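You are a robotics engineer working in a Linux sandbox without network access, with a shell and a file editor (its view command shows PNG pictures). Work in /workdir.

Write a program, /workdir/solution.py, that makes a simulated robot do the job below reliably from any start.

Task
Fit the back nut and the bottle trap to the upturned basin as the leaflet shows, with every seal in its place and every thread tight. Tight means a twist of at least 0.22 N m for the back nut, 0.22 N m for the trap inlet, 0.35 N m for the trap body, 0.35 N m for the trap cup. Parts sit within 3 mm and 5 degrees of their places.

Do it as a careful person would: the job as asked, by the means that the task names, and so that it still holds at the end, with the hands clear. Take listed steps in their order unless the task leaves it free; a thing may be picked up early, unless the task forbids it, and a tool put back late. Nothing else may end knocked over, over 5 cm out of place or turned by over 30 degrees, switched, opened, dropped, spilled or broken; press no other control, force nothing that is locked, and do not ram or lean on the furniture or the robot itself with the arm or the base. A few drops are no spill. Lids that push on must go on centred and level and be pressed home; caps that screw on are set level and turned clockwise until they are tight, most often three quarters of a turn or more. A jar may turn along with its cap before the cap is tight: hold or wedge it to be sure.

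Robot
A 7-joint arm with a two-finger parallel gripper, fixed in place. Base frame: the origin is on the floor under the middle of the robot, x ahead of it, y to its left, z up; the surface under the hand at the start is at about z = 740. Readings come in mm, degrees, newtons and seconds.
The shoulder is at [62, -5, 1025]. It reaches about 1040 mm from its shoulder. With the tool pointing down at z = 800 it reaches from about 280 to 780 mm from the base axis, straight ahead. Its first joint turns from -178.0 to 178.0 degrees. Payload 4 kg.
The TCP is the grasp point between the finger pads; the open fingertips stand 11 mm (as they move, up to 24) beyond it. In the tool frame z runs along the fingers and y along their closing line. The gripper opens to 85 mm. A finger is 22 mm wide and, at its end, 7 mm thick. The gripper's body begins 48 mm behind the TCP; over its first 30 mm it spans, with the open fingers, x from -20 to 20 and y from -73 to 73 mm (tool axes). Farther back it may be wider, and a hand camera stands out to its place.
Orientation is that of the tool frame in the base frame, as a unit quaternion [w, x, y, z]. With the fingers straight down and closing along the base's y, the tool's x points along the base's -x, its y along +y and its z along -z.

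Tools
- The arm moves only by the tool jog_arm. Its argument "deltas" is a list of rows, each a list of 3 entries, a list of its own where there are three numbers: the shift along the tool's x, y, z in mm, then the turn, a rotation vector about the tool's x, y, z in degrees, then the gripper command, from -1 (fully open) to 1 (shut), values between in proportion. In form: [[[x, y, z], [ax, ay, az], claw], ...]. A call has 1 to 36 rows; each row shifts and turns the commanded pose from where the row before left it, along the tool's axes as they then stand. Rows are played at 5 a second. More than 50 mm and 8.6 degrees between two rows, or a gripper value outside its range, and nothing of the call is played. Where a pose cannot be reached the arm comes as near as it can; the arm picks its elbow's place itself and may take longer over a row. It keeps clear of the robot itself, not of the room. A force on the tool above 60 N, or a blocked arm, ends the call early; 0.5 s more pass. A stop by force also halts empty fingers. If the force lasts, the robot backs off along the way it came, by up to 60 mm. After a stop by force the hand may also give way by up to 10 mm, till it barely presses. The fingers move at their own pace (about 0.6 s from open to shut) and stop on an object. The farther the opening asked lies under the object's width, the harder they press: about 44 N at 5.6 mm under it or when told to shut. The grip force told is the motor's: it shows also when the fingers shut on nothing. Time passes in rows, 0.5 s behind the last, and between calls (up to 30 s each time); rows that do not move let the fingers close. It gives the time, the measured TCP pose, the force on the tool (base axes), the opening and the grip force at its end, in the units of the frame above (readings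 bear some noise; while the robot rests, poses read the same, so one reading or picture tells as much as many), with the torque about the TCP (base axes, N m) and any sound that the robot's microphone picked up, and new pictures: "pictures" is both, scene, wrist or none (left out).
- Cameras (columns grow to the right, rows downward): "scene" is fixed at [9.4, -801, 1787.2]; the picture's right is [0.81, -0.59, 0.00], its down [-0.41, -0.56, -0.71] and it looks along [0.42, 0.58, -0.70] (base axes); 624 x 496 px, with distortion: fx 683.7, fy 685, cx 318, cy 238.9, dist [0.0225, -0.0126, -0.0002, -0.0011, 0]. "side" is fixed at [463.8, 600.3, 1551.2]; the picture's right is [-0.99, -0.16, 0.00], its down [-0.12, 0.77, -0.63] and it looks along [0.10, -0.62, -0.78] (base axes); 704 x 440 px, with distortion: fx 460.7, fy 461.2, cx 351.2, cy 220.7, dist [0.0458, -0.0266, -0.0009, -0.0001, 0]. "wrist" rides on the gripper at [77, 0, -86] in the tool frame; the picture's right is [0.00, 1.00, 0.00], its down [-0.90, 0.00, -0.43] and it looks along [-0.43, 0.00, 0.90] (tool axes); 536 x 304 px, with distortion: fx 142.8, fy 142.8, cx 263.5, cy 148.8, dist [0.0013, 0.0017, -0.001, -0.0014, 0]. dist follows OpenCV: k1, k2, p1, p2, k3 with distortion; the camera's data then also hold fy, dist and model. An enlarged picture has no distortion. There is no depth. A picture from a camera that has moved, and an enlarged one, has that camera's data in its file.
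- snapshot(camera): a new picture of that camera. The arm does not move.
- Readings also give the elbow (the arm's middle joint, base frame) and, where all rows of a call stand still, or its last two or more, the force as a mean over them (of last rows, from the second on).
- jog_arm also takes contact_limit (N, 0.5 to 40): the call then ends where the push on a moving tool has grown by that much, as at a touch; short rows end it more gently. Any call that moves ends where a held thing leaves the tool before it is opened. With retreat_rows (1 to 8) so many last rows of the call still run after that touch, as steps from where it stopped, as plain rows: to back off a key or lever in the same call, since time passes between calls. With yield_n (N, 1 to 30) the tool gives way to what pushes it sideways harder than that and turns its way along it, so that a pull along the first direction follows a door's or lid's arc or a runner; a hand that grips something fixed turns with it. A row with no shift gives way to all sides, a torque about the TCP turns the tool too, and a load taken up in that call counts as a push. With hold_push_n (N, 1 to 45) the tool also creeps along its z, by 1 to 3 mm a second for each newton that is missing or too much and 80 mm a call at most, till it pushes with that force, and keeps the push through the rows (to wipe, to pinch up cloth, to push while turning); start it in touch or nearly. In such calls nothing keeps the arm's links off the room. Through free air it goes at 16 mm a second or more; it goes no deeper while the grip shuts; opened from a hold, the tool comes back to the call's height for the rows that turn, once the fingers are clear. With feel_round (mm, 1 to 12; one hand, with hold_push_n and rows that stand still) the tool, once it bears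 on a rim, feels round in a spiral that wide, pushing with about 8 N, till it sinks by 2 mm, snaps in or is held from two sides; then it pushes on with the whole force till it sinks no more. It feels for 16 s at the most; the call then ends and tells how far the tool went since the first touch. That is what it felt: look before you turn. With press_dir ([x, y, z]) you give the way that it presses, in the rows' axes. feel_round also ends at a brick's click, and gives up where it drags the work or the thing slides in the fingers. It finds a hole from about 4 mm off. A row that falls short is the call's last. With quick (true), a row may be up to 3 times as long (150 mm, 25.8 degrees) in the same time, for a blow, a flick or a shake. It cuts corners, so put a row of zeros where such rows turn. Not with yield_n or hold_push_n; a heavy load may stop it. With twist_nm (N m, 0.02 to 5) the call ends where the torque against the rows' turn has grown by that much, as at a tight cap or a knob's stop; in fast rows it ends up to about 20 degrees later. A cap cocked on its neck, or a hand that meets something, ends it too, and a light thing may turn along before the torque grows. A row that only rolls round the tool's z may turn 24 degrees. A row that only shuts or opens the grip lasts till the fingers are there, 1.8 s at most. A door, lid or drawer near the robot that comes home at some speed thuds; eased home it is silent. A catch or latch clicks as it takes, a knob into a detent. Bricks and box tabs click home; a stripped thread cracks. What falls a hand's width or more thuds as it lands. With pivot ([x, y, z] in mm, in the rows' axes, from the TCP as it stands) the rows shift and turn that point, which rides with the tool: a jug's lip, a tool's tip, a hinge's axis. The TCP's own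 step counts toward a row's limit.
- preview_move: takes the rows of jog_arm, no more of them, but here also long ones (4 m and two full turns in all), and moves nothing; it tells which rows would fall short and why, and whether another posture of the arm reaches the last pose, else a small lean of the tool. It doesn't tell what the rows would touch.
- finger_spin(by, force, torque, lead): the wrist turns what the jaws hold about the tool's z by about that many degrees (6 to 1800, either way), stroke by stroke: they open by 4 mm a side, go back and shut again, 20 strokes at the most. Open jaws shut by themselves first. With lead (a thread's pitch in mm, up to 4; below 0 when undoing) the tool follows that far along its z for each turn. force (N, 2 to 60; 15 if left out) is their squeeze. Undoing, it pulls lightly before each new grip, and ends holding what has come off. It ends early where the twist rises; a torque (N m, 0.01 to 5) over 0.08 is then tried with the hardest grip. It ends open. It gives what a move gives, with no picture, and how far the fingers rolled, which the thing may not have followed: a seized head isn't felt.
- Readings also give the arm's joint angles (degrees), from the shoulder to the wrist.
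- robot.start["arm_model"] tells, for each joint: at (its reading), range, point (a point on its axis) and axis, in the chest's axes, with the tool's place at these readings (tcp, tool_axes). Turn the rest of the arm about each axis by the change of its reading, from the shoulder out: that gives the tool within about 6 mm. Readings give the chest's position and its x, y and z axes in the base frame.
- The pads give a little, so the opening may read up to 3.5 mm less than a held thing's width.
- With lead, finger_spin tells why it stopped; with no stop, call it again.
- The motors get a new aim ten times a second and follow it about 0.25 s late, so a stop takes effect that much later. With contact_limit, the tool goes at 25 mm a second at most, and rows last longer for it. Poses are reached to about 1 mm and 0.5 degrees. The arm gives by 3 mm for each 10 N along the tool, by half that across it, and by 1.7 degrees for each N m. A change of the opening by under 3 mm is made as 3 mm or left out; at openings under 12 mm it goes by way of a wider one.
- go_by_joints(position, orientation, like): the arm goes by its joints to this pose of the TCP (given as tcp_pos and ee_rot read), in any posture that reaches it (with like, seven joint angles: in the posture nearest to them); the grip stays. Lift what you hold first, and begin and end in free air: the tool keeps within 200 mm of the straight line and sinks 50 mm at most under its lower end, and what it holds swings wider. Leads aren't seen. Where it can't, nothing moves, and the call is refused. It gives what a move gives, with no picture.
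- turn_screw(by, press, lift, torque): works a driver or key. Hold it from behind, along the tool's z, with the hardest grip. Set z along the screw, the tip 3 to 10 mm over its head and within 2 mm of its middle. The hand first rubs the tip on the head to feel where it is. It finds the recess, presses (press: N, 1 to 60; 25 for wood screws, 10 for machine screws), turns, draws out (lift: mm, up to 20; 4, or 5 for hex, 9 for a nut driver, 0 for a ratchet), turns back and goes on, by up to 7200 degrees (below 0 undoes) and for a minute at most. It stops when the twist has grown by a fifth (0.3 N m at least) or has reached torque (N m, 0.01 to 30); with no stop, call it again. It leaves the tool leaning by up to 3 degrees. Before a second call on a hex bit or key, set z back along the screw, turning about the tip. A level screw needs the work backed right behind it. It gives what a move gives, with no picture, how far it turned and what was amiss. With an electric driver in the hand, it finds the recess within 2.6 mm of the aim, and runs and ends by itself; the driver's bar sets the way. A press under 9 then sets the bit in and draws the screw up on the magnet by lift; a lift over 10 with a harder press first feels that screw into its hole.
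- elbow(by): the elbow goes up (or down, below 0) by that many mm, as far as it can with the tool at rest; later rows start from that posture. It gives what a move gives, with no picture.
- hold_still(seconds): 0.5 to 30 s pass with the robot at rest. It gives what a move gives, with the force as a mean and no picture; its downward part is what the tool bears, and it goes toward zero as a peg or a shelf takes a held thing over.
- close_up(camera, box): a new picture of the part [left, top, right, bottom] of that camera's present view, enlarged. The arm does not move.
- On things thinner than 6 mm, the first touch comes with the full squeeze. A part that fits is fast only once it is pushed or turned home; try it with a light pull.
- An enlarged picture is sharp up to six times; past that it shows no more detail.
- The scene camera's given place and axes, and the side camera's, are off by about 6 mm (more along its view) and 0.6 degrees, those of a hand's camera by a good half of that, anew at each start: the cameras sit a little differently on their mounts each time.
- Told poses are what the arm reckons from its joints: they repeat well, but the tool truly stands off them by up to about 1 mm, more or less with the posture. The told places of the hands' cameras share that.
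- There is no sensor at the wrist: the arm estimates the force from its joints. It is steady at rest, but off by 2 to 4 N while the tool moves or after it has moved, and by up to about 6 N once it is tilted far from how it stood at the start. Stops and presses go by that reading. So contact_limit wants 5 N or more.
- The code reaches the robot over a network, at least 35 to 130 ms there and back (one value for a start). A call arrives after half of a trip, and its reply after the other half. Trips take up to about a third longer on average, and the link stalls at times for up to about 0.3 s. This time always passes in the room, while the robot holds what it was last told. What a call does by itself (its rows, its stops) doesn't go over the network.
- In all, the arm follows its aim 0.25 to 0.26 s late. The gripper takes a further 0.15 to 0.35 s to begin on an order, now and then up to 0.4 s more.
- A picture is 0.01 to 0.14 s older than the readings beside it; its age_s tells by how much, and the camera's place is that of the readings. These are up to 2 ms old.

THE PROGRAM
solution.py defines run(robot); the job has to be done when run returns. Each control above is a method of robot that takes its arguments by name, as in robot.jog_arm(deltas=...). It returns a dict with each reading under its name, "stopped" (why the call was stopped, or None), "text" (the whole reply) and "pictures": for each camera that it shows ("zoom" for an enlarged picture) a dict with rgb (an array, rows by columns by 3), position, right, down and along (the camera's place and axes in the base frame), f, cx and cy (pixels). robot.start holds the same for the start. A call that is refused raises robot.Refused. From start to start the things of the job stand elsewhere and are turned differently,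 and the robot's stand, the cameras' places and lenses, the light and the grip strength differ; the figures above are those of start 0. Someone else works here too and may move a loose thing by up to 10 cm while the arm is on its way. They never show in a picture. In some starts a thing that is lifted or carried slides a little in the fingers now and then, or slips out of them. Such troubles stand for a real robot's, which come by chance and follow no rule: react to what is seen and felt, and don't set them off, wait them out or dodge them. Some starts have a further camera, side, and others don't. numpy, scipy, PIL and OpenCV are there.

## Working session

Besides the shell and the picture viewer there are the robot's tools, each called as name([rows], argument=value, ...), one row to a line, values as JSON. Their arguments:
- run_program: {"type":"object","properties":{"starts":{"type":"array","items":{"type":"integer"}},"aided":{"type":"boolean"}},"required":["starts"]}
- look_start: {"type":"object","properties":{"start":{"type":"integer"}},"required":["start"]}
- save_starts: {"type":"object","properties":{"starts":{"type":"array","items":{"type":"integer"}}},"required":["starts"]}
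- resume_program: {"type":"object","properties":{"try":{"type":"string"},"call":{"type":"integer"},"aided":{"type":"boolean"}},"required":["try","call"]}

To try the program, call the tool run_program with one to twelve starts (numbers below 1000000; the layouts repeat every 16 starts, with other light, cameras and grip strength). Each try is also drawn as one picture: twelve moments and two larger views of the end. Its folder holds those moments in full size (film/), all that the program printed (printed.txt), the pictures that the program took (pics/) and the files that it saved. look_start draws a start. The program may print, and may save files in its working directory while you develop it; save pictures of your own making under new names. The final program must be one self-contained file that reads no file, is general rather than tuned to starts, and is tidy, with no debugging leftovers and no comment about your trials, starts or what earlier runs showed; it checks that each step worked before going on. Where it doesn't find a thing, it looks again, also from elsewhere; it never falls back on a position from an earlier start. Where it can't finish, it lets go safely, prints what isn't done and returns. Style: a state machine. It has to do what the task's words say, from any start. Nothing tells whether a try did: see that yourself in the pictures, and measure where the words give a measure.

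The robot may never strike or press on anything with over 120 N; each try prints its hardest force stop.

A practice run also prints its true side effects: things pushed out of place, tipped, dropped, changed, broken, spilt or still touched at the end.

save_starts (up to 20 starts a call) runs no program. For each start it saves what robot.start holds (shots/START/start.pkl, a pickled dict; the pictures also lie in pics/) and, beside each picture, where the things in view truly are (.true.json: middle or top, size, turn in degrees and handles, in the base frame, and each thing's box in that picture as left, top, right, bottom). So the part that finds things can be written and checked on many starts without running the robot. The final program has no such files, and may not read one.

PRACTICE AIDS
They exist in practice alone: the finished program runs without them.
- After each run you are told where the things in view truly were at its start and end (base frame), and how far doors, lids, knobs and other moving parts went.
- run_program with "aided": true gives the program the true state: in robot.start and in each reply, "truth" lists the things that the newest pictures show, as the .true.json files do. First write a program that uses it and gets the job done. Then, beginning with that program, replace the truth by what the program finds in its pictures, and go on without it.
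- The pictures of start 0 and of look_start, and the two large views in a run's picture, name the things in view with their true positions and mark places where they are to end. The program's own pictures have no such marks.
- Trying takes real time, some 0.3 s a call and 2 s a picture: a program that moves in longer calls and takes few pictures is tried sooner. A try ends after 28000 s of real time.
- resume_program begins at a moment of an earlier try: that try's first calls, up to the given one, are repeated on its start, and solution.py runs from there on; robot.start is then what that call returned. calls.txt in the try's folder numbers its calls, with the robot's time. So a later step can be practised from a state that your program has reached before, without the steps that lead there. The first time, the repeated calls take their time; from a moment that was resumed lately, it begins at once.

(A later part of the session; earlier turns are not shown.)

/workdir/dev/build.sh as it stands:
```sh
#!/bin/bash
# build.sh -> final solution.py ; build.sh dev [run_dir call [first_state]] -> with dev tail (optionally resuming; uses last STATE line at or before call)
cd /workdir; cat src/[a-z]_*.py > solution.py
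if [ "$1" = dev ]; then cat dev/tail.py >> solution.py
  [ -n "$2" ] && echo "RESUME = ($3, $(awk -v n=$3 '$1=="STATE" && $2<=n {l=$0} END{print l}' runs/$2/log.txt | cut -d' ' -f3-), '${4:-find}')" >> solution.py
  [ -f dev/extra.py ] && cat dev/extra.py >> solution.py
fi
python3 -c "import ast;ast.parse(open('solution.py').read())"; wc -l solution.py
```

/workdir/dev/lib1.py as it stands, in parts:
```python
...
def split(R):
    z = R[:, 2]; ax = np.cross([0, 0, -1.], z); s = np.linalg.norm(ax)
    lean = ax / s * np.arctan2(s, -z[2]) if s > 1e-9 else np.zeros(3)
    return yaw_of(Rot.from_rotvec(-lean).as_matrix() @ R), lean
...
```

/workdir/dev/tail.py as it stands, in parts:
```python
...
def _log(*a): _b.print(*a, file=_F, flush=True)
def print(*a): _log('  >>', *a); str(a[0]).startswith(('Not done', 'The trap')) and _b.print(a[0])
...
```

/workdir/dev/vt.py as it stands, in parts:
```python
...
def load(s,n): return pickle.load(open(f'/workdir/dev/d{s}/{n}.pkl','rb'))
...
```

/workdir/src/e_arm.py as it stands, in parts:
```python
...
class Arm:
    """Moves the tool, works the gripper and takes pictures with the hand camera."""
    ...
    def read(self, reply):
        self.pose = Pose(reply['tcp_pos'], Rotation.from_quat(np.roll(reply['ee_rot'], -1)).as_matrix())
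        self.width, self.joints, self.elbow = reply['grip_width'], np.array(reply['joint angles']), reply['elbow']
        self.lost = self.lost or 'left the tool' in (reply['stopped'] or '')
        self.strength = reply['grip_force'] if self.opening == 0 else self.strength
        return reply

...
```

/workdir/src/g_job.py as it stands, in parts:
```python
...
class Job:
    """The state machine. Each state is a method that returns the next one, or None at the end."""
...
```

```bash
cd /workdir; dev/dg 075 | head -70; grep -v STATE runs/075_start139/log.txt | awk '/FIND red/{p=1} p' | cut -c1-170 | awk '/FIND dip/{exit} {print}' | head -90
```

```text
== 075_start128
 black#0 f p c pl FEELROUND k 
 body#339 f p sd f p c pl T 830 287! k yaw-82/-83 
 green#441 f u f p c pl k PRESS k 
== 075_start129
 body#342 f p sd f (z039 rec err[0.1, -1.3, 2.8] t90/90) p (z040 con err[1.0, -0.6, 2.8] t90/90) sd f p c pl T 896! k yaw-84/-83 
 green#454 f u f p c pl k PRESS k PRESS k 
 cup#544 f p sd f p c pl T 900 1! k 
== 075_start130
 black#0 f p c pl FEELROUND k 
 inlet#244 f p (z029 con err[77.5, -28.3, 0.3] t0/0) {it is no longer where it was seen} RL f (z030 none) SS f p c pl T 950 140! k 
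 body#377 f p sd f p sd f p c pl T 951 100! k yaw-86/-85 
 green#500 f u f p c pl k PRESS k PRESS k PRESS k 
== 075_start131
 red#283 f u f p c pl k PRESS k 
 body#350 f p sd f p c pl T 896! k yaw-82/-81 
 green#451 f u f u f p c pl k CENTRE k PRESS k 
== 075_start132
 black#0 (z004 rec err[0.9, 1.4, 0.4] t10/16) f p c pl FEELROUND k 
 blue#206 f p {LEFT} RL f p c pl k 
 red#313 f u f p c pl k PRESS k 
 body#373 f p sd f p sd f p c pl T 880 50! k yaw-83/-82 
 green#495 f u f p c pl k PRESS k PRESS k 
== 075_start133
 white#127 f p c pl FEELROUND k PRESS k 
 red#304 f u f p c pl k PRESS k 
 body#371 f p sd f p c pl T 896! k yaw-84/-83 
 tube#436 f p c {LEFT} RL f (z047 none) SS f p sd f p c pl k 
 cup#584 f p c {LEFT} RL f (z063 none) SS f p sd f p sd f p c {LEFT} RL f p c pl T 871! k 
== 075_start134
 body#335 f p sd f p c pl T 919! k yaw-83/-82 
 green#432 f u f u f p c pl k 
 cup#501 f p sd f p c pl T 850 53! k 
== 075_start135
 red#292 f u f p c pl k PRESS k 
 body#357 f p sd f p sd f p c pl T 850 78! k yaw-80/-82 
 green#476 f u f p c pl k PRESS k 
 cup#548 f (z056 rec err[2.5, -0.3, 0.1] t0/0) p (z057 con err[2.4, -0.5, 0.1] t0/0) c pl T 860 47! k 
== 075_start136
 red#290 f u f p c pl k PRESS k 
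 body#357 f p sd {LEFT} LET_GO f (z040 none) SS f p sd {LEFT} LET_GO f (z045 none) SS (z047 rec err[0.5, -17.9, -3.5] t180/166) f (z048 rec err[1.0, -17.8, -3.5] t180/166) p (z049 con err[1.0, -18.0, -3.5] t180/166) sd f p sd f p c pl T 911! k yaw-82/-81 
 green#551 f u f p c (z063 slid[-0.4, 0.4, -4.9]) pl k CENTRE k PRESS k 
== 075_start137
 black#0 (z004 rec err[-1.4, 0.2, -2.1] t14/20) f p c pl FEELROUND k 
 white#131 f p c pl k (z019 on_ err[-1.2, 0.6, -2.3] t1/0) 
 nut#163 f (z020 rec err[-1.6, 0.0, -2.4] t13/19) p (z021 con err[-1.7, 0.3, -2.4] t13/19) c pl T 920 156! k 
 inlet#243 f p c (z030 in_ err[-0.8, 1.2, -2.4] t0/0) pl T 840 243! k 
 red#290 f u f p c pl k PRESS k 
 body#355 f p sd f p c (z042 in_ err[-0.1, 0.4, -2.5] t0/0) pl T 892! k yaw-84/-83 
 green#454 f u f (z049 rec err[-1.6, 0.1, -2.2] t0/6) u f p c pl k PRESS k 
== 075_start138
 white#127 f p c pl FEELROUND k 
 nut#161 f p {LEFT} RL f p c pl T 890 303! k 
 inlet#264 f p (z031 con err[-7.8, 99.2, 0.4] t0/0) {it is no longer where it was seen} RL f (z032 none) SS f p c {LEFT} RL f p c pl T 890 191! k 
 body#411 f p sd f p c pl T 890 21! k yaw-79/-78 
 green#508 f u f u f p c pl k 
== 075_start139
 black#0 (z009 none) (z012 none) (z013 none) (z014 none) f p c pl k 
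 nut#176 f p c {LEFT} RL f (z025 none) SS f p c pl T 960 114! k 
 blue#267 f p c {LEFT} RL f (z035 none) SS f p {met} RL f p {met} RL f p c (z044 in_ err[145.9, -64.8, 129.5] t24/9) (z044 slid[17.0, -0.0, -7.9]) pl k (z045 None) SS f p c pl k 
 red#481 f u f p c pl k PRESS k 
 body#545 f p sd f p sd f p c pl T 840 63! k yaw-85/-84 
#481 t1256 FIND red w85.2 tries0 g0
    z056 recognise red [559.3 217.8 759.9] 0.55 err[ 0.3 -0.2  0.4] tilt0/0
#487 t1279 UNSEAT red w85.2 tries0 g0
    feel left [-0.3  0.5 -0.4]
#498 t1294 FIND red w30.4 tries1 g0
    z057 recognise red [551.5 228.6 758.6] 0.56 err[ 1.1 -0.7 -1. ] tilt20/20
#505 t1302 PICK red w85.2 tries1 g0
    grasp pitch 16 open 19 lean 4 
    z058 confirm True [-0.3  0.1 -0. ] 0.53 err[ 0.7 -0.6 -1. ] tilt20/20
    feel left [-0.3  0.7  0.2]
#511 t1331 CARRY red w9.6 tries1 g29
    z059 in_hand [-1.3 -0.2 -2.4] [ 5.7 -0.3  0.1] 0.42 err[ 0.2 -0.4 -1. ] tilt6/5 exp err[ 1.2  0.7 -3.3] tilt0/5
#516 t1338 PLACE red w9.6 tries1 g0
    feel left [ 0.2 -0.2 -1.8]
#523 t1346 CHECK red w19.2 tries1 g0
    z060 on_stack [-0.  -0.3 20.6] 0.51 err[ 0.3 -0.7 -0.1] tilt19/19
#530 t1356 PRESS red w84.8 tries2 g0
    feel left [0.3 0.3 0.3]
#538 t1378 CHECK red w40.8 tries2 g0
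    z061 on_stack [ 0.4 -0.7  0.2] 0.44 err[ 1.  -0.7  0.6] tilt1/0
#545 t1387 FIND body w85.2 tries0 g0
    z062 recognise body [ 756.  -452.6  767.3] 0.26 err[ 0.4 -1.   0.1] tilt90/90 yaw168/168
#551 t1403 PICK body w85.2 tries0 g0
    grasp None 
    grasp pitch 90 open 84 lean 31 -> [ 540.3 -465.9  767.4] tilt 90 lean 31
    z063 confirm True [-0.   0.1 -0. ] 0.26 err[ 0.4 -0.8  0.1] tilt90/90 yaw168/168
    feel left [ 0.  -0.2 -0.2]
#560 t1447 SET_DOWN body w69.6 tries0 g29
    feel left [-0.  -0.4 -4.3]
#565 t1456 FIND body w84.4 tries1 g0
    z064 recognise body [ 541.3 -466.4  767.4] 0.30 err[ 1.2 -1.   0.2] tilt90/90 yaw-177/-177
#572 t1464 PICK body w84.4 tries1 g0
    grasp None 
    grasp pitch 55 open 85 lean 35 -> [ 518.6 -451.   739.9] tilt 0 lean 55
    z065 confirm True [-0.   0.2 -0. ] 0.30 err[ 1.2 -0.7  0.2] tilt90/90 yaw-177/-177
    feel left [ 0.4 -0.5  0.9]
#580 t1508 SET_DOWN body w77.2 tries1 g29
    feel left [-0.1 -0.5 -2.4]
#587 t1520 FIND body w85.2 tries2 g0
    joints [-81.  84. -48.  37.  -4.  85. 110.] off [-11.   6. -48.  -1.  45.  -8. -15.]
    z066 recognise body [ 518.5 -452.6  739.9] 0.34 err[ 0.2 -1.9 -0.1] tilt0/0 yaw137/136
#593 t1528 PICK body w85.2 tries2 g0
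    grasp pitch 0 open 63 lean 0 
    z067 confirm True [-0.2  0.1  0. ] 0.35 err[ 0.  -1.8 -0.1] tilt0/0 yaw137/136
    feel left [0.3 0.1 0.4]
#602 t1566 CARRY body w48.8 tries2 g30
    z068 in_hand [-0.1  0.2 -0. ] [ 0.  0. -0.] 0.37 err[-0.6 -1.2 -0.9] tilt0/1 yaw109/107 exp err[-0.4 -1.3 -0.9] tilt0/1 yaw109/107
#607 t1571 PLACE body w48.8 tries2 g0
    feel left [ 0.4 -0.1 -2.7]
#613 t1580 TIGHTEN body w63.2 tries2 g0
     ! finger_spin  ['fingers rolled: 840.0']
     ! finger_spin  ['fingers rolled: 63.0', 'stopped: the twist at the wrist rose to the torque asked for']
#627 t1682 CHECK body w62.0 tries2 g0
    z069 on_stack [-0.  -0.1 -0.1] 0.39 err[ 0.5 -1.3 -0.2] tilt0/0 yaw-85/-84
#634 t1691 FIND tube w85.2 tries0 g0
    z070 recognise tube [ 581.9 -335.5  739.9] 0.59 err[ 0.9 -1.5 -0.1] tilt0/0
#640 t1729 PICK tube w85.2 tries0 g0
    grasp pitch 0 open 47 lean 0 
    z071 confirm True [-0.1  0.2 -0. ] 0.69 err[ 0.9 -1.4 -0.1] tilt0/0
    feel left [ 0.2 -0.1  0.5]
#648 t1749 CARRY tube w31.2 tries0 g30
    z072 in_hand [-0.1  1.   0. ] [-0. -0. -0.] 0.38 err[ 0.8 -1.2  0.4] tilt0/0 exp err[ 1.7 -0.8  0.4] tilt0/0
#653 t1754 PLACE tube w31.2 tries0 g0
    feel left [-0.2  0.2 -3.4]
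#657 t1762 CHECK tube w47.6 tries0 g0
    z073 on_stack [ 0.4 -0.5 -0.3] 0.61 err[ 0.9 -0.5 -0.3] tilt0/0
#664 t1771 FIND green w85.2 tries0 g0
    z074 recognise green [727.1 103.9 759.9] 0.62 err[ 0.1 -1.1 -0.1] tilt0/0
#670 t1791 UNSEAT green w85.2 tries0 g0
    feel left [-0.6 -0.5  0.4]
#680 t1806 FIND green w29.6 tries1 g0
    z075 recognise green [738.6 110.7 759.6] 0.57 err[ 0.1 -0.2 -0.5] tilt16/16
#687 t1815 PICK green w85.2 tries1 g0
    grasp pitch 16 open 16 lean 0 
    z076 confirm True [-0.8  0.1 -0. ] 0.49 err[-0.7 -0.  -0.5] tilt16/16
    feel left [-0.  -0.4  0.1]
#696 t1856 CARRY green w6.4 tries1 g29
    z077 in_hand [-0.9  0.3 -1.1] [-2.4 -0.5 -0.1] 0.46 err[ 0.6 -1.6 -0.1] tilt2/2 exp err[ 1.4 -1.1 -1.2] tilt0/2
#698 t1860 PLACE green w6.4 tries1 g0
    feel left [-0.2  0.1  0.3]
#705 t1867 CHECK green w16.0 tries1 g0
    z078 on_stack [-0.2 -0.2  0.5] 0.51 err[ 0.4 -1.2  0.4] tilt0/0
#712 t1876 FIND cup w85.2 tries0 g0
    z079 recognise cup [366.5 -60.1 739.9] 0.18 err[ 0.5 -0.1 -0.1] tilt0/0
#718 t1898 PICK cup w85.2 tries0 g0
    grasp pitch 8 open 74 lean 8 
    z080 confirm True [ 0. -0. -0.] 0.20 err[ 0.5 -0.2 -0.1] tilt0/0
    feel left [0.2 0.8 0.8]
#727 t1918 CARRY cup w57.6 tries0 g30
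    z081 in_hand [ 0.3  0.4 -0. ] [ 0. -0. -0.] 0.27 err[-0.6 -1.2 -0.8] tilt0/0 exp err[-1.1 -1.1 -0.8] tilt0/0
```

```bash
cd /workdir; python3 - <<'E'
import pickle,glob
for f in sorted(glob.glob('runs/075_start139/z0[5-9]*.pkl'))[8:]:
    d=pickle.load(open(f,'rb')); t=d['truth']
    print(f.split('/')[-1], [(k[:8],t[k]['centre'],t[k]['tilt'],t[k]['yaw']) for k in ('red seal','trap body') if k in t])
E
ls runs/075_start139 | head -5; ls runs/075_start139/film; sed -n '598,630p' runs/075_start139/calls.txt | cut -c1-260
```

```text
z058_con_red.pkl [('red seal', [550.0, 230.0, 762.0], 20, -114.0), ('trap bod', [752.0, -415.0, 767.0], 90, 168.0)]
z059_hand_red.pkl [('red seal', [618.0, -152.0, 909.0], 5, -111.0), ('trap bod', [752.0, -415.0, 767.0], 90, 168.0)]
z060_chk_red.pkl [('red seal', [619.0, -151.0, 886.0], 19, -117.0), ('trap bod', [752.0, -415.0, 767.0], 90, 168.0)]
z061_chk_red.pkl [('red seal', [618.0, -151.0, 865.0], 0, -118.0), ('trap bod', [752.0, -415.0, 767.0], 90, 168.0)]
z062_rec_body.pkl [('red seal', [618.0, -151.0, 865.0], 0, -118.0), ('trap bod', [752.0, -415.0, 767.0], 90, 168.0)]
z063_con_body.pkl [('red seal', [618.0, -151.0, 865.0], 0, -118.0), ('trap bod', [752.0, -415.0, 767.0], 90, 168.0)]
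z064_rec_body.pkl [('red seal', [618.0, -151.0, 865.0], 0, -118.0), ('trap bod', [527.0, -431.0, 767.0], 90, -177.0)]
z065_con_body.pkl [('red seal', [618.0, -151.0, 865.0], 0, -118.0), ('trap bod', [527.0, -431.0, 767.0], 90, -177.0)]
z066_rec_body.pkl [('red seal', [618.0, -151.0, 865.0], 0, -118.0), ('trap bod', [510.0, -443.0, 775.0], 0, 136.0)]
z067_con_body.pkl [('red seal', [618.0, -151.0, 865.0], 0, -118.0), ('trap bod', [510.0, -443.0, 775.0], 0, 136.0)]
z068_hand_body.pkl [('red seal', [618.0, -151.0, 865.0], 0, -118.0), ('trap bod', [616.0, -138.0, 939.0], 1, 107.0)]
z069_chk_body.pkl [('red seal', [613.0, -146.0, 865.0], 0, -109.0), ('trap bod', [619.0, -161.0, 903.0], 0, -84.0)]
z070_rec_tube.pkl [('red seal', [613.0, -146.0, 865.0], 0, -109.0), ('trap bod', [619.0, -161.0, 903.0], 0, -84.0)]
z071_con_tube.pkl [('red seal', [613.0, -146.0, 865.0], 0, -109.0), ('trap bod', [619.0, -161.0, 903.0], 0, -84.0)]
z072_hand_tube.pkl [('red seal', [613.0, -146.0, 865.0], 0, -109.0), ('trap bod', [619.0, -161.0, 903.0], 0, -84.0)]
z073_chk_tube.pkl [('red seal', [613.0, -145.0, 865.0], 0, -109.0), ('trap bod', [619.0, -161.0, 903.0], 0, -84.0)]
z074_rec_green.pkl [('red seal', [613.0, -145.0, 865.0], 0, -109.0), ('trap bod', [619.0, -161.0, 903.0], 0, -84.0)]
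z075_rec_green.pkl [('red seal', [613.0, -145.0, 865.0], 0, -109.0), ('trap bod', [619.0, -161.0, 903.0], 0, -84.0)]
z076_con_green.pkl [('red seal', [613.0, -145.0, 865.0], 0, -109.0), ('trap bod', [619.0, -161.0, 903.0], 0, -84.0)]
z077_hand_green.pkl [('red seal', [613.0, -145.0, 865.0], 0, -109.0), ('trap bod', [619.0, -161.0, 903.0], 0, -84.0)]
z078_chk_green.pkl [('red seal', [613.0, -145.0, 865.0], 0, -109.0), ('trap bod', [619.0, -161.0, 903.0], 0, -84.0)]
z079_rec_cup.pkl [('red seal', [613.0, -145.0, 865.0], 0, -109.0), ('trap bod', [619.0, -161.0, 903.0], 0, -84.0)]
z080_con_cup.pkl [('red seal', [613.0, -145.0, 865.0], 0, -109.0), ('trap bod', [619.0, -161.0, 903.0], 0, -84.0)]
z081_hand_cup.pkl [('red seal', [613.0, -145.0, 865.0], 0, -109.0), ('trap bod', [619.0, -161.0, 903.0], 0, -84.0)]
z082_chk_cup.pkl [('red seal', [613.0, -145.0, 865.0], 0, -110.0), ('trap bod', [617.0, -161.0, 903.0], 0, -93.0)]
calls.txt
film
film.png
log.txt
pics
00_0s.png
01_52s.png
02_89s.png
03_128s.png
04_225s.png
05_410s.png
06_506s.png
07_780s.png
08_990s.png
09_1434s.png
10_1739s.png
11_2045s.png
598 1559.5 s jog_arm
599 1560.2 s jog_arm
600 1563.0 s jog_arm
601 1564.7 s jog_arm
602 1566.0 s jog_arm
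603 1569.1 s jog_arm
604 1569.8 s jog_arm
605 1570.6 s jog_arm
606 1571.4 s jog_arm
607 1571.4 s close_up
608 1573.1 s jog_arm
609 1573.8 s jog_arm
610 1574.6 s jog_arm
611 1575.3 s jog_arm
612 1578.1 s jog_arm
613 1579.7 s jog_arm
614 1580.4 s jog_arm
615 1582.2 s jog_arm
616 1583.0 s jog_arm
617 1583.9 s jog_arm
618 1584.6 s jog_arm
619 1647.7 s finger_spin
620 1649.5 s jog_arm
621 1673.9 s finger_spin
622 1675.1 s jog_arm
623 1675.8 s jog_arm
624 1677.5 s jog_arm
625 1680.0 s jog_arm
626 1681.0 s jog_arm
627 1682.0 s jog_arm
628 1683.1 s jog_arm
629 1685.3 s jog_arm
630 1685.3 s close_up
```

```bash
cd /workdir; python3 - <<'E'
import pickle,glob,cv2,numpy as np
rows=[]
for f in ['runs/075_start139/z061_chk_red.pkl','runs/075_start139/z069_chk_body.pkl','runs/075_start139/z073_chk_tube.pkl',glob.glob('runs/075_start138/z*_chk_body.pkl')[-1]]:
    d=pickle.load(open(f,'rb'))
    rows.append(np.hstack([cv2.resize(p['rgb'][:,:,::-1],(330,300)) for p in d['pics']]))
cv2.imwrite('pics/v.png',np.vstack(rows))
E
```

```text
(no output)
```

View /workdir/pics/v.png

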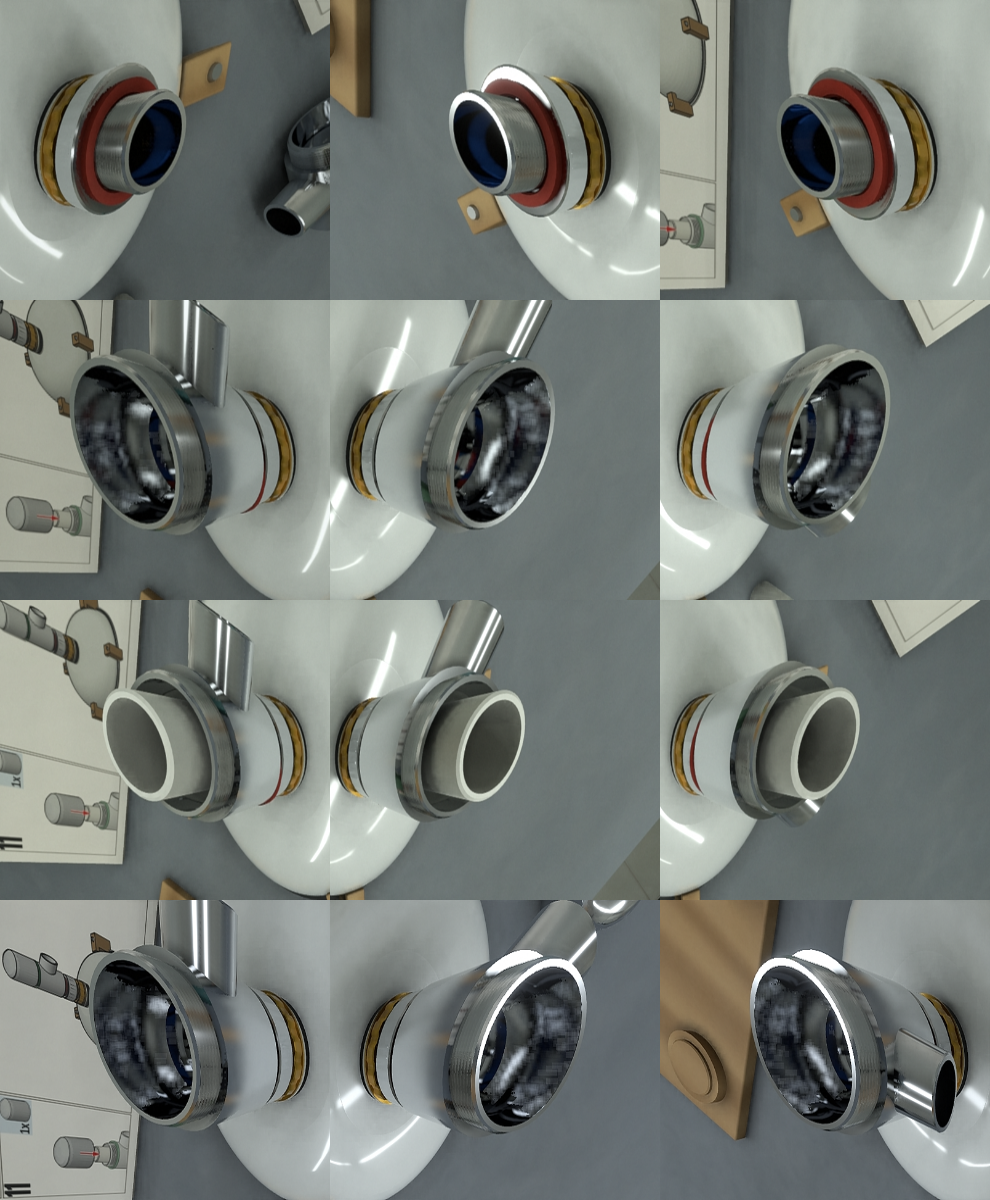

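```bash
cd /workdir; cat > dev/extra.py <<'E'

def _tr(tag):
    x = _S[0].snapshot(camera='wrist'); T = _S[0].truth; A = _S[1].arm
    _log('  TR', tag, [(k[:8], T[k]['centre'], T[k]['tilt'], T[k]['yaw']) for k in ('red seal', 'trap body', 'trap inlet') if k in T], 'tcp', A.pose.p, 'j7 %.0f' % A.joints[6])
_sp = Arm.spin
def _spin(self, torque):
    _tr('before spin'); r = _sp(self, torque); _tr('after spin'); return r
Arm.spin = _spin
_hv = Arm.heave
def _heave(self):
    _tr('before heave'); r = _hv(self); _tr('after heave'); return r
Arm.heave = _heave
Job.find = lambda self: None
E
dev/build.sh dev 075_start139 613 tighten
```

```text
1872 solution.py
```

resume_program(try="075_start139", call=613, aided=true)

```text
start 139: the program ran to its end; ended at 1695 s after 28 calls; force stops 0; side effects: none; picture: runs/076_start139/film.png
truly, at the start (base frame, mm): thick black washer middle [550.0, 118.0, 764.0], turned -95.0 degrees; white washer middle [648.0, 210.0, 762.0], turned -95.0 degrees; blue seal middle [412.0, 13.0, 745.0], turned -29.0 degrees; red seal middle [559.0, 218.0, 762.0], turned -95.0 degrees; dip tube middle [581.0, -334.0, 770.0], turned -115.0 degrees; green seal middle [729.0, 103.0, 762.0], turned -95.0 degrees; back nut middle [427.0, 178.0, 747.0], turned -154.0 degrees; trap inlet middle [490.0, -332.0, 763.0], turned -39.0 degrees; trap body middle [752.0, -415.0, 767.0], turned 168.0 degrees; trap cup middle [440.0, -65.0, 764.0], turned 2.0 degrees; seal board middle [644.0, 160.0, 751.0], turned -95.0 degrees
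truly, at the end (base frame, mm): thick black washer middle [618.0, -149.0, 814.0], turned -126.0 degrees; white washer middle [617.0, -149.0, 820.0], turned -96.0 degrees; blue seal middle [618.0, -151.0, 853.0], turned -34.0 degrees; red seal middle [618.0, -151.0, 865.0], turned -119.0 degrees; dip tube middle [581.0, -334.0, 770.0], turned -115.0 degrees; green seal middle [727.0, 105.0, 762.0], turned -95.0 degrees; back nut middle [618.0, -150.0, 829.0], turned -166.0 degrees; trap inlet middle [618.0, -150.0, 866.0], turned -42.0 degrees; trap body middle [619.0, -161.0, 903.0], turned -84.0 degrees; trap cup middle [366.0, -60.0, 764.0], turned -4.0 degrees; seal board middle [641.0, 162.0, 751.0], turned -95.0 degrees; leaflet middle [906.0, -137.0, 873.0], turned -93.0 degrees
calls 640 clock 1695 cpu 36
```

```bash
cd /workdir; grep -v STATE runs/076_start139/log.txt | cut -c1-260
```

```text
#613 t1580 TIGHTEN body w63.2 tries0 g0
  TR before spin [('red seal', [618.0, -151.0, 865.0], 0, -118.0), ('trap bod', [615.0, -139.0, 908.0], 0, 107.0), ('trap inl', [618.0, -150.0, 866.0], 0, -41.0)] tcp [ 619.6 -150.7  951.7] j7 -59
     ! finger_spin  ['fingers rolled: 840.0']
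  TR after spin [('red seal', [618.0, -151.0, 865.0], 0, -118.0), ('trap bod', [629.0, -153.0, 903.0], 0, -15.0), ('trap inl', [618.0, -150.0, 866.0], 0, -41.0)] tcp [ 619.6 -150.4  948.3] j7 -118
  TR before spin [('red seal', [618.0, -151.0, 865.0], 0, -118.0), ('trap bod', [629.0, -153.0, 903.0], 0, -15.0), ('trap inl', [618.0, -150.0, 866.0], 0, -41.0)] tcp [ 619.6 -150.4  948.3] j7 -118
     ! finger_spin  ['fingers rolled: 88.0', 'stopped: the twist at the wrist rose to the torque asked for']
  TR after spin [('red seal', [618.0, -151.0, 865.0], 0, -118.0), ('trap bod', [619.0, -161.0, 903.0], 0, -83.0), ('trap inl', [618.0, -150.0, 866.0], 0, -41.0)] tcp [ 619.  -149.9  948.5] j7 16
  TR before heave [('red seal', [618.0, -151.0, 865.0], 0, -118.0), ('trap bod', [619.0, -161.0, 903.0], 0, -83.0), ('trap inl', [618.0, -150.0, 866.0], 0, -41.0)] tcp [ 619.  -149.6  948.5] j7 -36
  TR after heave [('red seal', [618.0, -151.0, 865.0], 0, -119.0), ('trap bod', [619.0, -161.0, 903.0], 0, -84.0), ('trap inl', [618.0, -150.0, 866.0], 0, -42.0)] tcp [ 618.9 -149.4  948.7] j7 -70
#633 t1686 CHECK body w62.0 tries0 g0
    z001 on_stack [-0.1 -0.3 -0.2] 0.38 err[ 0.8 -1.3 -0.3] tilt0/0 yaw-83/-84
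```

```bash
cd /workdir; python3 - <<'E'
import pickle,glob,numpy as np
n=0
for r in sorted(glob.glob('runs/0[3-7]*_start*')):
    fs=sorted(glob.glob(r+'/z*_chk_*.pkl'))
    if not fs: continue
    try: d=pickle.load(open(fs[-1],'rb'))
    except Exception: continue
    t=d['truth']
    if 'back nut' not in t or 'trap body' not in t or abs(t['trap body']['centre'][2]-903)>2: continue
    c=np.array(t['back nut']['centre'][:2]); n+=1
    o={k[:5]:(round(float(np.linalg.norm(np.array(t[k]['centre'][:2])-c)),1),t[k]['centre'][2]) for k in t if k in('thick black washer','white washer','blue seal','red seal','green seal','dip tube')}
    bad={k:v for k,v in o.items() if 2.0<v[0]<30}
    if bad: print(r,bad)
print(n)
E
cat > dev/extra.py <<'E'

def _tr(tag):
    x = _S[0].snapshot(camera='wrist'); T = _S[0].truth; A = _S[1].arm
    _log('  TR', tag, [(k[:8], T[k]['centre'], T[k]['tilt'], T[k]['yaw']) for k in ('red seal', 'trap body', 'trap inlet') if k in T], 'tcp', A.pose.p, 'j7 %.0f' % A.joints[6], x['text'][:400].replace('\n', ' | '))
def _look(self):
    _tr('now')
Job.lookx = _look
E
dev/build.sh dev 075_start139 621 lookx
```

```text
runs/038_start0 {'green': (2.2, 935.0)}
runs/066_start110 {'green': (5.8, 934.0)}
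runs/067_start110 {'green': (6.7, 934.0)}
runs/070_start110 {'green': (6.7, 933.0)}
runs/075_start139 {'red s': (7.1, 865.0)}
60
1866 solution.py
```

resume_program(try="075_start139", call=621, aided=true)

```text
start 139: the program ran to its end; ended at 1674 s after 2 calls; force stops 0; side effects: none; picture: runs/077_start139/film.png
truly, at the start (base frame, mm): thick black washer middle [550.0, 118.0, 764.0], turned -95.0 degrees; white washer middle [648.0, 210.0, 762.0], turned -95.0 degrees; blue seal middle [412.0, 13.0, 745.0], turned -29.0 degrees; red seal middle [559.0, 218.0, 762.0], turned -95.0 degrees; dip tube middle [581.0, -334.0, 770.0], turned -115.0 degrees; green seal middle [729.0, 103.0, 762.0], turned -95.0 degrees; back nut middle [427.0, 178.0, 747.0], turned -154.0 degrees; trap inlet middle [490.0, -332.0, 763.0], turned -39.0 degrees; trap body middle [752.0, -415.0, 767.0], turned 168.0 degrees; trap cup middle [440.0, -65.0, 764.0], turned 2.0 degrees; seal board middle [644.0, 160.0, 751.0], turned -95.0 degrees
truly, at the end (base frame, mm): thick black washer middle [618.0, -149.0, 814.0], turned -126.0 degrees; white washer middle [617.0, -149.0, 820.0], turned -96.0 degrees; red seal middle [613.0, -146.0, 865.0], turned -109.0 degrees; dip tube middle [581.0, -334.0, 770.0], turned -115.0 degrees; green seal middle [727.0, 105.0, 762.0], turned -95.0 degrees; back nut middle [618.0, -150.0, 829.0], turned -166.0 degrees; trap inlet middle [618.0, -150.0, 866.0], turned -41.0 degrees; trap body middle [619.0, -161.0, 903.0], turned -83.0 degrees; trap cup middle [366.0, -60.0, 764.0], turned -4.0 degrees; leaflet middle [906.0, -137.0, 873.0], turned -93.0 degrees; seal board middle [641.0, 162.0, 751.0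], turned -95.0 degrees
calls 622 clock 1674 cpu 0
```

```bash
cd /workdir; cat runs/077_start139/log.txt | cut -c1-700; dev/build.sh dev 075_start139 619 lookx
```

```text
  TR now [('red seal', [613.0, -146.0, 865.0], 0, -109.0), ('trap bod', [619.0, -161.0, 903.0], 0, -83.0), ('trap inl', [618.0, -150.0, 866.0], 0, -41.0)] tcp [ 618.8 -150.2  947.6] j7 -33 taken
1866 solution.py
```

resume_program(try="075_start139", call=619, aided=true)

```text
start 139: the program ran to its end; ended at 1648 s after 2 calls; force stops 0; side effects: none; picture: runs/078_start139/film.png
truly, at the start (base frame, mm): thick black washer middle [550.0, 118.0, 764.0], turned -95.0 degrees; white washer middle [648.0, 210.0, 762.0], turned -95.0 degrees; blue seal middle [412.0, 13.0, 745.0], turned -29.0 degrees; red seal middle [559.0, 218.0, 762.0], turned -95.0 degrees; dip tube middle [581.0, -334.0, 770.0], turned -115.0 degrees; green seal middle [729.0, 103.0, 762.0], turned -95.0 degrees; back nut middle [427.0, 178.0, 747.0], turned -154.0 degrees; trap inlet middle [490.0, -332.0, 763.0], turned -39.0 degrees; trap body middle [752.0, -415.0, 767.0], turned 168.0 degrees; trap cup middle [440.0, -65.0, 764.0], turned 2.0 degrees; seal board middle [644.0, 160.0, 751.0], turned -95.0 degrees
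truly, at the end (base frame, mm): thick black washer middle [618.0, -149.0, 814.0], turned -126.0 degrees; white washer middle [617.0, -149.0, 820.0], turned -96.0 degrees; red seal middle [613.0, -146.0, 866.0], turned -109.0 degrees; dip tube middle [581.0, -334.0, 770.0], turned -115.0 degrees; green seal middle [727.0, 105.0, 762.0], turned -95.0 degrees; back nut middle [618.0, -150.0, 829.0], turned -166.0 degrees; trap inlet middle [618.0, -150.0, 866.0], turned -41.0 degrees; trap body middle [629.0, -153.0, 903.0], turned -14.0 degrees; trap cup middle [366.0, -60.0, 764.0], turned -4.0 degrees; leaflet middle [906.0, -137.0, 873.0], turned -93.0 degrees; seal board middle [641.0, 162.0, 751.0], turned -95.0 degrees
calls 620 clock 1648 cpu 0
```

```bash
cd /workdir; cat runs/078_start139/log.txt | cut -c1-700; cat > dev/extra.py <<'E'

def _tr(tag):
    x = _S[0].snapshot(camera='wrist'); T = _S[0].truth; A = _S[1].arm
    _log('  TR', tag, [(k[:8], T[k]['centre'], T[k]['tilt'], T[k]['yaw']) for k in ('red seal', 'trap body', 'trap inlet') if k in T], 'tcp', A.pose.p, 'j7 %.0f' % A.joints[6])
def _look(self):
    _tr('now')
    for by in (-120, -240, -240):
        r = self.arm.read(self.robot.finger_spin(by=by, force=40, lead=-2.3)); _log(r['text'][:500].replace('\n', ' | '))
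        _tr('undone')
Job.lookx = _look
E
dev/build.sh dev 075_start139 621 lookx
```

```text
  TR now [('red seal', [613.0, -146.0, 866.0], 0, -109.0), ('trap bod', [629.0, -153.0, 903.0], 0, -14.0), ('trap inl', [618.0, -150.0, 866.0], 0, -41.0)] tcp [ 618.7 -150.1  947.4] j7 -161 taken
1869 solution.py
```

resume_program(try="075_start139", call=621, aided=true)

```text
start 139: the program ran to its end; ended at 1746 s after 8 calls; force stops 0; side effects: none; picture: runs/079_start139/film.png
truly, at the start (base frame, mm): thick black washer middle [550.0, 118.0, 764.0], turned -95.0 degrees; white washer middle [648.0, 210.0, 762.0], turned -95.0 degrees; blue seal middle [412.0, 13.0, 745.0], turned -29.0 degrees; red seal middle [559.0, 218.0, 762.0], turned -95.0 degrees; dip tube middle [581.0, -334.0, 770.0], turned -115.0 degrees; green seal middle [729.0, 103.0, 762.0], turned -95.0 degrees; back nut middle [427.0, 178.0, 747.0], turned -154.0 degrees; trap inlet middle [490.0, -332.0, 763.0], turned -39.0 degrees; trap body middle [752.0, -415.0, 767.0], turned 168.0 degrees; trap cup middle [440.0, -65.0, 764.0], turned 2.0 degrees; seal board middle [644.0, 160.0, 751.0], turned -95.0 degrees
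truly, at the end (base frame, mm): thick black washer middle [618.0, -149.0, 814.0], turned -126.0 degrees; white washer middle [617.0, -149.0, 820.0], turned -96.0 degrees; red seal middle [613.0, -146.0, 865.0], turned -109.0 degrees; dip tube middle [581.0, -334.0, 770.0], turned -115.0 degrees; green seal middle [727.0, 105.0, 762.0], turned -95.0 degrees; back nut middle [618.0, -150.0, 829.0], turned -166.0 degrees; trap inlet middle [618.0, -150.0, 866.0], turned -41.0 degrees; trap body middle [607.0, -146.0, 906.0], turned 158.0 degrees; trap cup middle [366.0, -60.0, 764.0], turned -4.0 degrees; leaflet middle [906.0, -137.0, 873.0], turned -93.0 degrees; seal board middle [641.0, 162.0, 751.0], turned -95.0 degrees
calls 628 clock 1746 cpu 0
```

```bash
cd /workdir; cat runs/079_start139/log.txt | cut -c1-420 | grep TR; cat > dev/extra.py <<'E'

def _tr(tag):
    x = _S[0].snapshot(camera='wrist'); T = _S[0].truth; A = _S[1].arm
    _log('  TR', tag, [(k[:8], T[k]['centre'], T[k]['tilt'], T[k]['yaw']) for k in ('red seal', 'trap body') if k in T], 'tcp', A.pose.p, 'j7 %.0f' % A.joints[6])
def _look(self):
    for by in (420, 210, 84, 84, 42, 42):
        r = self.arm.read(self.robot.finger_spin(by=by, force=20, torque=0.5, lead=2.3)); _log('    f', r['contact_force'], r['moment'], r.get('fingers rolled'))
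        _tr('spun')
Job.lookx = _look
E
dev/build.sh dev 075_start139 618 lookx
```

```text
  TR now [('red seal', [613.0, -146.0, 865.0], 0, -109.0), ('trap bod', [619.0, -161.0, 903.0], 0, -83.0), ('trap inl', [618.0, -150.0, 866.0], 0, -41.0)] tcp [ 618.8 -150.2  947.6] j7 -33
  TR undone [('red seal', [613.0, -146.0, 865.0], 0, -109.0), ('trap bod', [627.0, -143.0, 904.0], 0, 38.0), ('trap inl', [618.0, -150.0, 866.0], 0, -41.0)] tcp [ 618.5 -150.5  948.1] j7 75
  TR undone [('red seal', [613.0, -146.0, 865.0], 0, -109.0), ('trap bod', [620.0, -161.0, 905.0], 0, -82.0), ('trap inl', [618.0, -150.0, 866.0], 0, -41.0)] tcp [ 619.6 -150.   949.7] j7 130
  TR undone [('red seal', [613.0, -146.0, 865.0], 0, -109.0), ('trap bod', [607.0, -146.0, 906.0], 0, 158.0), ('trap inl', [618.0, -150.0, 866.0], 0, -41.0)] tcp [ 619.6 -150.2  951.8] j7 22
1868 solution.py
```

resume_program(try="075_start139", call=618, aided=true)

```text
start 139: the program ran to its end; ended at 1696 s after 13 calls; force stops 0; side effects: none; picture: runs/080_start139/film.png
truly, at the start (base frame, mm): thick black washer middle [550.0, 118.0, 764.0], turned -95.0 degrees; white washer middle [648.0, 210.0, 762.0], turned -95.0 degrees; blue seal middle [412.0, 13.0, 745.0], turned -29.0 degrees; red seal middle [559.0, 218.0, 762.0], turned -95.0 degrees; dip tube middle [581.0, -334.0, 770.0], turned -115.0 degrees; green seal middle [729.0, 103.0, 762.0], turned -95.0 degrees; back nut middle [427.0, 178.0, 747.0], turned -154.0 degrees; trap inlet middle [490.0, -332.0, 763.0], turned -39.0 degrees; trap body middle [752.0, -415.0, 767.0], turned 168.0 degrees; trap cup middle [440.0, -65.0, 764.0], turned 2.0 degrees; seal board middle [644.0, 160.0, 751.0], turned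 -95.0 degrees
truly, at the end (base frame, mm): thick black washer middle [618.0, -149.0, 814.0], turned -126.0 degrees; white washer middle [617.0, -149.0, 820.0], turned -96.0 degrees; red seal middle [617.0, -150.0, 865.0], turned -113.0 degrees; dip tube middle [581.0, -334.0, 770.0], turned -115.0 degrees; green seal middle [727.0, 105.0, 762.0], turned -95.0 degrees; back nut middle [618.0, -150.0, 829.0], turned -166.0 degrees; trap inlet middle [618.0, -150.0, 866.0], turned -41.0 degrees; trap body middle [624.0, -159.0, 903.0], turned -56.0 degrees; trap cup middle [366.0, -60.0, 764.0], turned -4.0 degrees; leaflet middle [906.0, -137.0, 873.0], turned -93.0 degrees; seal board middle [641.0, 162.0, 751.0], turned -95.0 degrees
calls 630 clock 1696 cpu 0
```

```bash
cd /workdir; cat runs/080_start139/log.txt | cut -c1-220 | grep -v '!'; python3 - <<'E'
import pickle,glob,numpy as np
for r in sorted(glob.glob('/workdir/runs/07[25]_start*')):
    a=sorted(glob.glob(r+'/z*_hand_body.pkl')); b=sorted(glob.glob(r+'/z*_chk_body.pkl'))
    if a and b:
        ta,tb=[pickle.load(open(f,'rb'))['truth'] for f in (a[-1],b[-1])]
        print(r[-12:], ta['red seal']['centre'],ta['red seal']['yaw'],'->',tb['red seal']['centre'],tb['red seal']['yaw'], 'nut',tb['back nut']['centre'][:2])
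E
```

```text
    f [-1.0, 0.1, -0.7] [-0.09, -0.11, 0.04] 420.0
  TR spun [('red seal', [618.0, -151.0, 865.0], 0, -118.0), ('trap bod', [626.0, -142.0, 906.0], 0, 46.0)] tcp [ 618.7 -150.3  950. ] j7 -108
    f [-0.3, 0.2, -1.0] [-0.12, 0.03, 0.14] 210.0
  TR spun [('red seal', [618.0, -151.0, 865.0], 0, -118.0), ('trap bod', [607.0, -153.0, 904.0], 0, -164.0)] tcp [ 618.6 -150.   949.3] j7 -134
    f [0.9, 0.1, 0.3] [-0.05, 0.39, 0.19] 84.0
  TR spun [('red seal', [617.0, -150.0, 865.0], 0, -113.0), ('trap bod', [614.0, -139.0, 904.0], 0, 112.0)] tcp [ 618.9 -149.9  949. ] j7 -156
    f [-0.3, -1.0, 0.0] [0.18, 0.0, 0.06] 84.0
  TR spun [('red seal', [617.0, -150.0, 865.0], 0, -113.0), ('trap bod', [628.0, -145.0, 904.0], 0, 28.0)] tcp [ 618.6 -149.9  948.9] j7 -123
    f [0.2, -0.1, -0.8] [-0.1, 0.01, 0.07] 42.0
  TR spun [('red seal', [617.0, -150.0, 865.0], 0, -113.0), ('trap bod', [629.0, -153.0, 903.0], 0, -14.0)] tcp [ 618.4 -150.3  949.2] j7 -106
    f [0.6, 1.2, -2.1] [-0.06, 0.08, 0.02] 42.0
  TR spun [('red seal', [617.0, -150.0, 865.0], 0, -113.0), ('trap bod', [624.0, -159.0, 903.0], 0, -56.0)] tcp [ 618.2 -150.6  948.4] j7 -144
072_start116 [618.0, -150.0, 865.0] -135.0 -> [618.0, -150.0, 865.0] -136.0 nut [618.0, -150.0]
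072_start117 [618.0, -150.0, 865.0] -95.0 -> [618.0, -150.0, 865.0] -96.0 nut [618.0, -150.0]
072_start118 [718.0, -50.0, 865.0] -87.0 -> [718.0, -50.0, 865.0] -92.0 nut [718.0, -50.0]
072_start119 [618.0, -150.0, 865.0] -97.0 -> [618.0, -150.0, 865.0] -98.0 nut [618.0, -150.0]
072_start120 [668.0, 0.0, 865.0] -85.0 -> [668.0, 0.0, 865.0] -86.0 nut [668.0, 0.0]
072_start121 [719.0, -99.0, 865.0] -154.0 -> [719.0, -99.0, 865.0] -156.0 nut [718.0, -100.0]
072_start122 [618.0, -100.0, 865.0] -150.0 -> [618.0, -100.0, 865.0] -152.0 nut [618.0, -100.0]
072_start123 [618.0, -149.0, 865.0] -97.0 -> [618.0, -150.0, 865.0] -100.0 nut [618.0, -150.0]
072_start124 [618.0, -100.0, 865.0] -136.0 -> [618.0, -100.0, 865.0] -137.0 nut [618.0, -100.0]
072_start125 [668.0, -100.0, 865.0] -144.0 -> [668.0, -100.0, 865.0] -144.0 nut [668.0, -100.0]
072_start126 [617.0, -100.0, 865.0] -115.0 -> [617.0, -100.0, 865.0] -115.0 nut [618.0, -100.0]
072_start127 [718.0, 0.0, 865.0] -93.0 -> [718.0, 0.0, 865.0] -94.0 nut [718.0, 0.0]
075_start128 [718.0, -50.0, 865.0] -91.0 -> [718.0, -50.0, 865.0] -93.0 nut [718.0, -50.0]
075_start129 [619.0, -100.0, 865.0] -93.0 -> [619.0, -100.0, 865.0] -95.0 nut [618.0, -100.0]
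075_start130 [618.0, -49.0, 865.0] -107.0 -> [618.0, -49.0, 865.0] -109.0 nut [618.0, -50.0]
075_start131 [617.0, -50.0, 865.0] -115.0 -> [617.0, -50.0, 865.0] -116.0 nut [618.0, -50.0]
075_start132 [618.0, -149.0, 865.0] -133.0 -> [618.0, -149.0, 865.0] -134.0 nut [618.0, -150.0]
075_start133 [618.0, -150.0, 865.0] -112.0 -> [618.0, -150.0, 865.0] -113.0 nut [618.0, -150.0]
075_start134 [719.0, -50.0, 865.0] -78.0 -> [719.0, -50.0, 865.0] -79.0 nut [718.0, -50.0]
075_start135 [617.0, -150.0, 865.0] -116.0 -> [617.0, -150.0, 865.0] -116.0 nut [618.0, -150.0]
075_start136 [668.0, 0.0, 865.0] -77.0 -> [668.0, 0.0, 865.0] -78.0 nut [668.0, 0.0]
075_start137 [718.0, -100.0, 865.0] -162.0 -> [718.0, -100.0, 865.0] -163.0 nut [718.0, -100.0]
075_start138 [618.0, -100.0, 865.0] -147.0 -> [618.0, -100.0, 865.0] -147.0 nut [618.0, -100.0]
075_start139 [618.0, -151.0, 865.0] -118.0 -> [613.0, -146.0, 865.0] -109.0 nut [618.0, -150.0]
```

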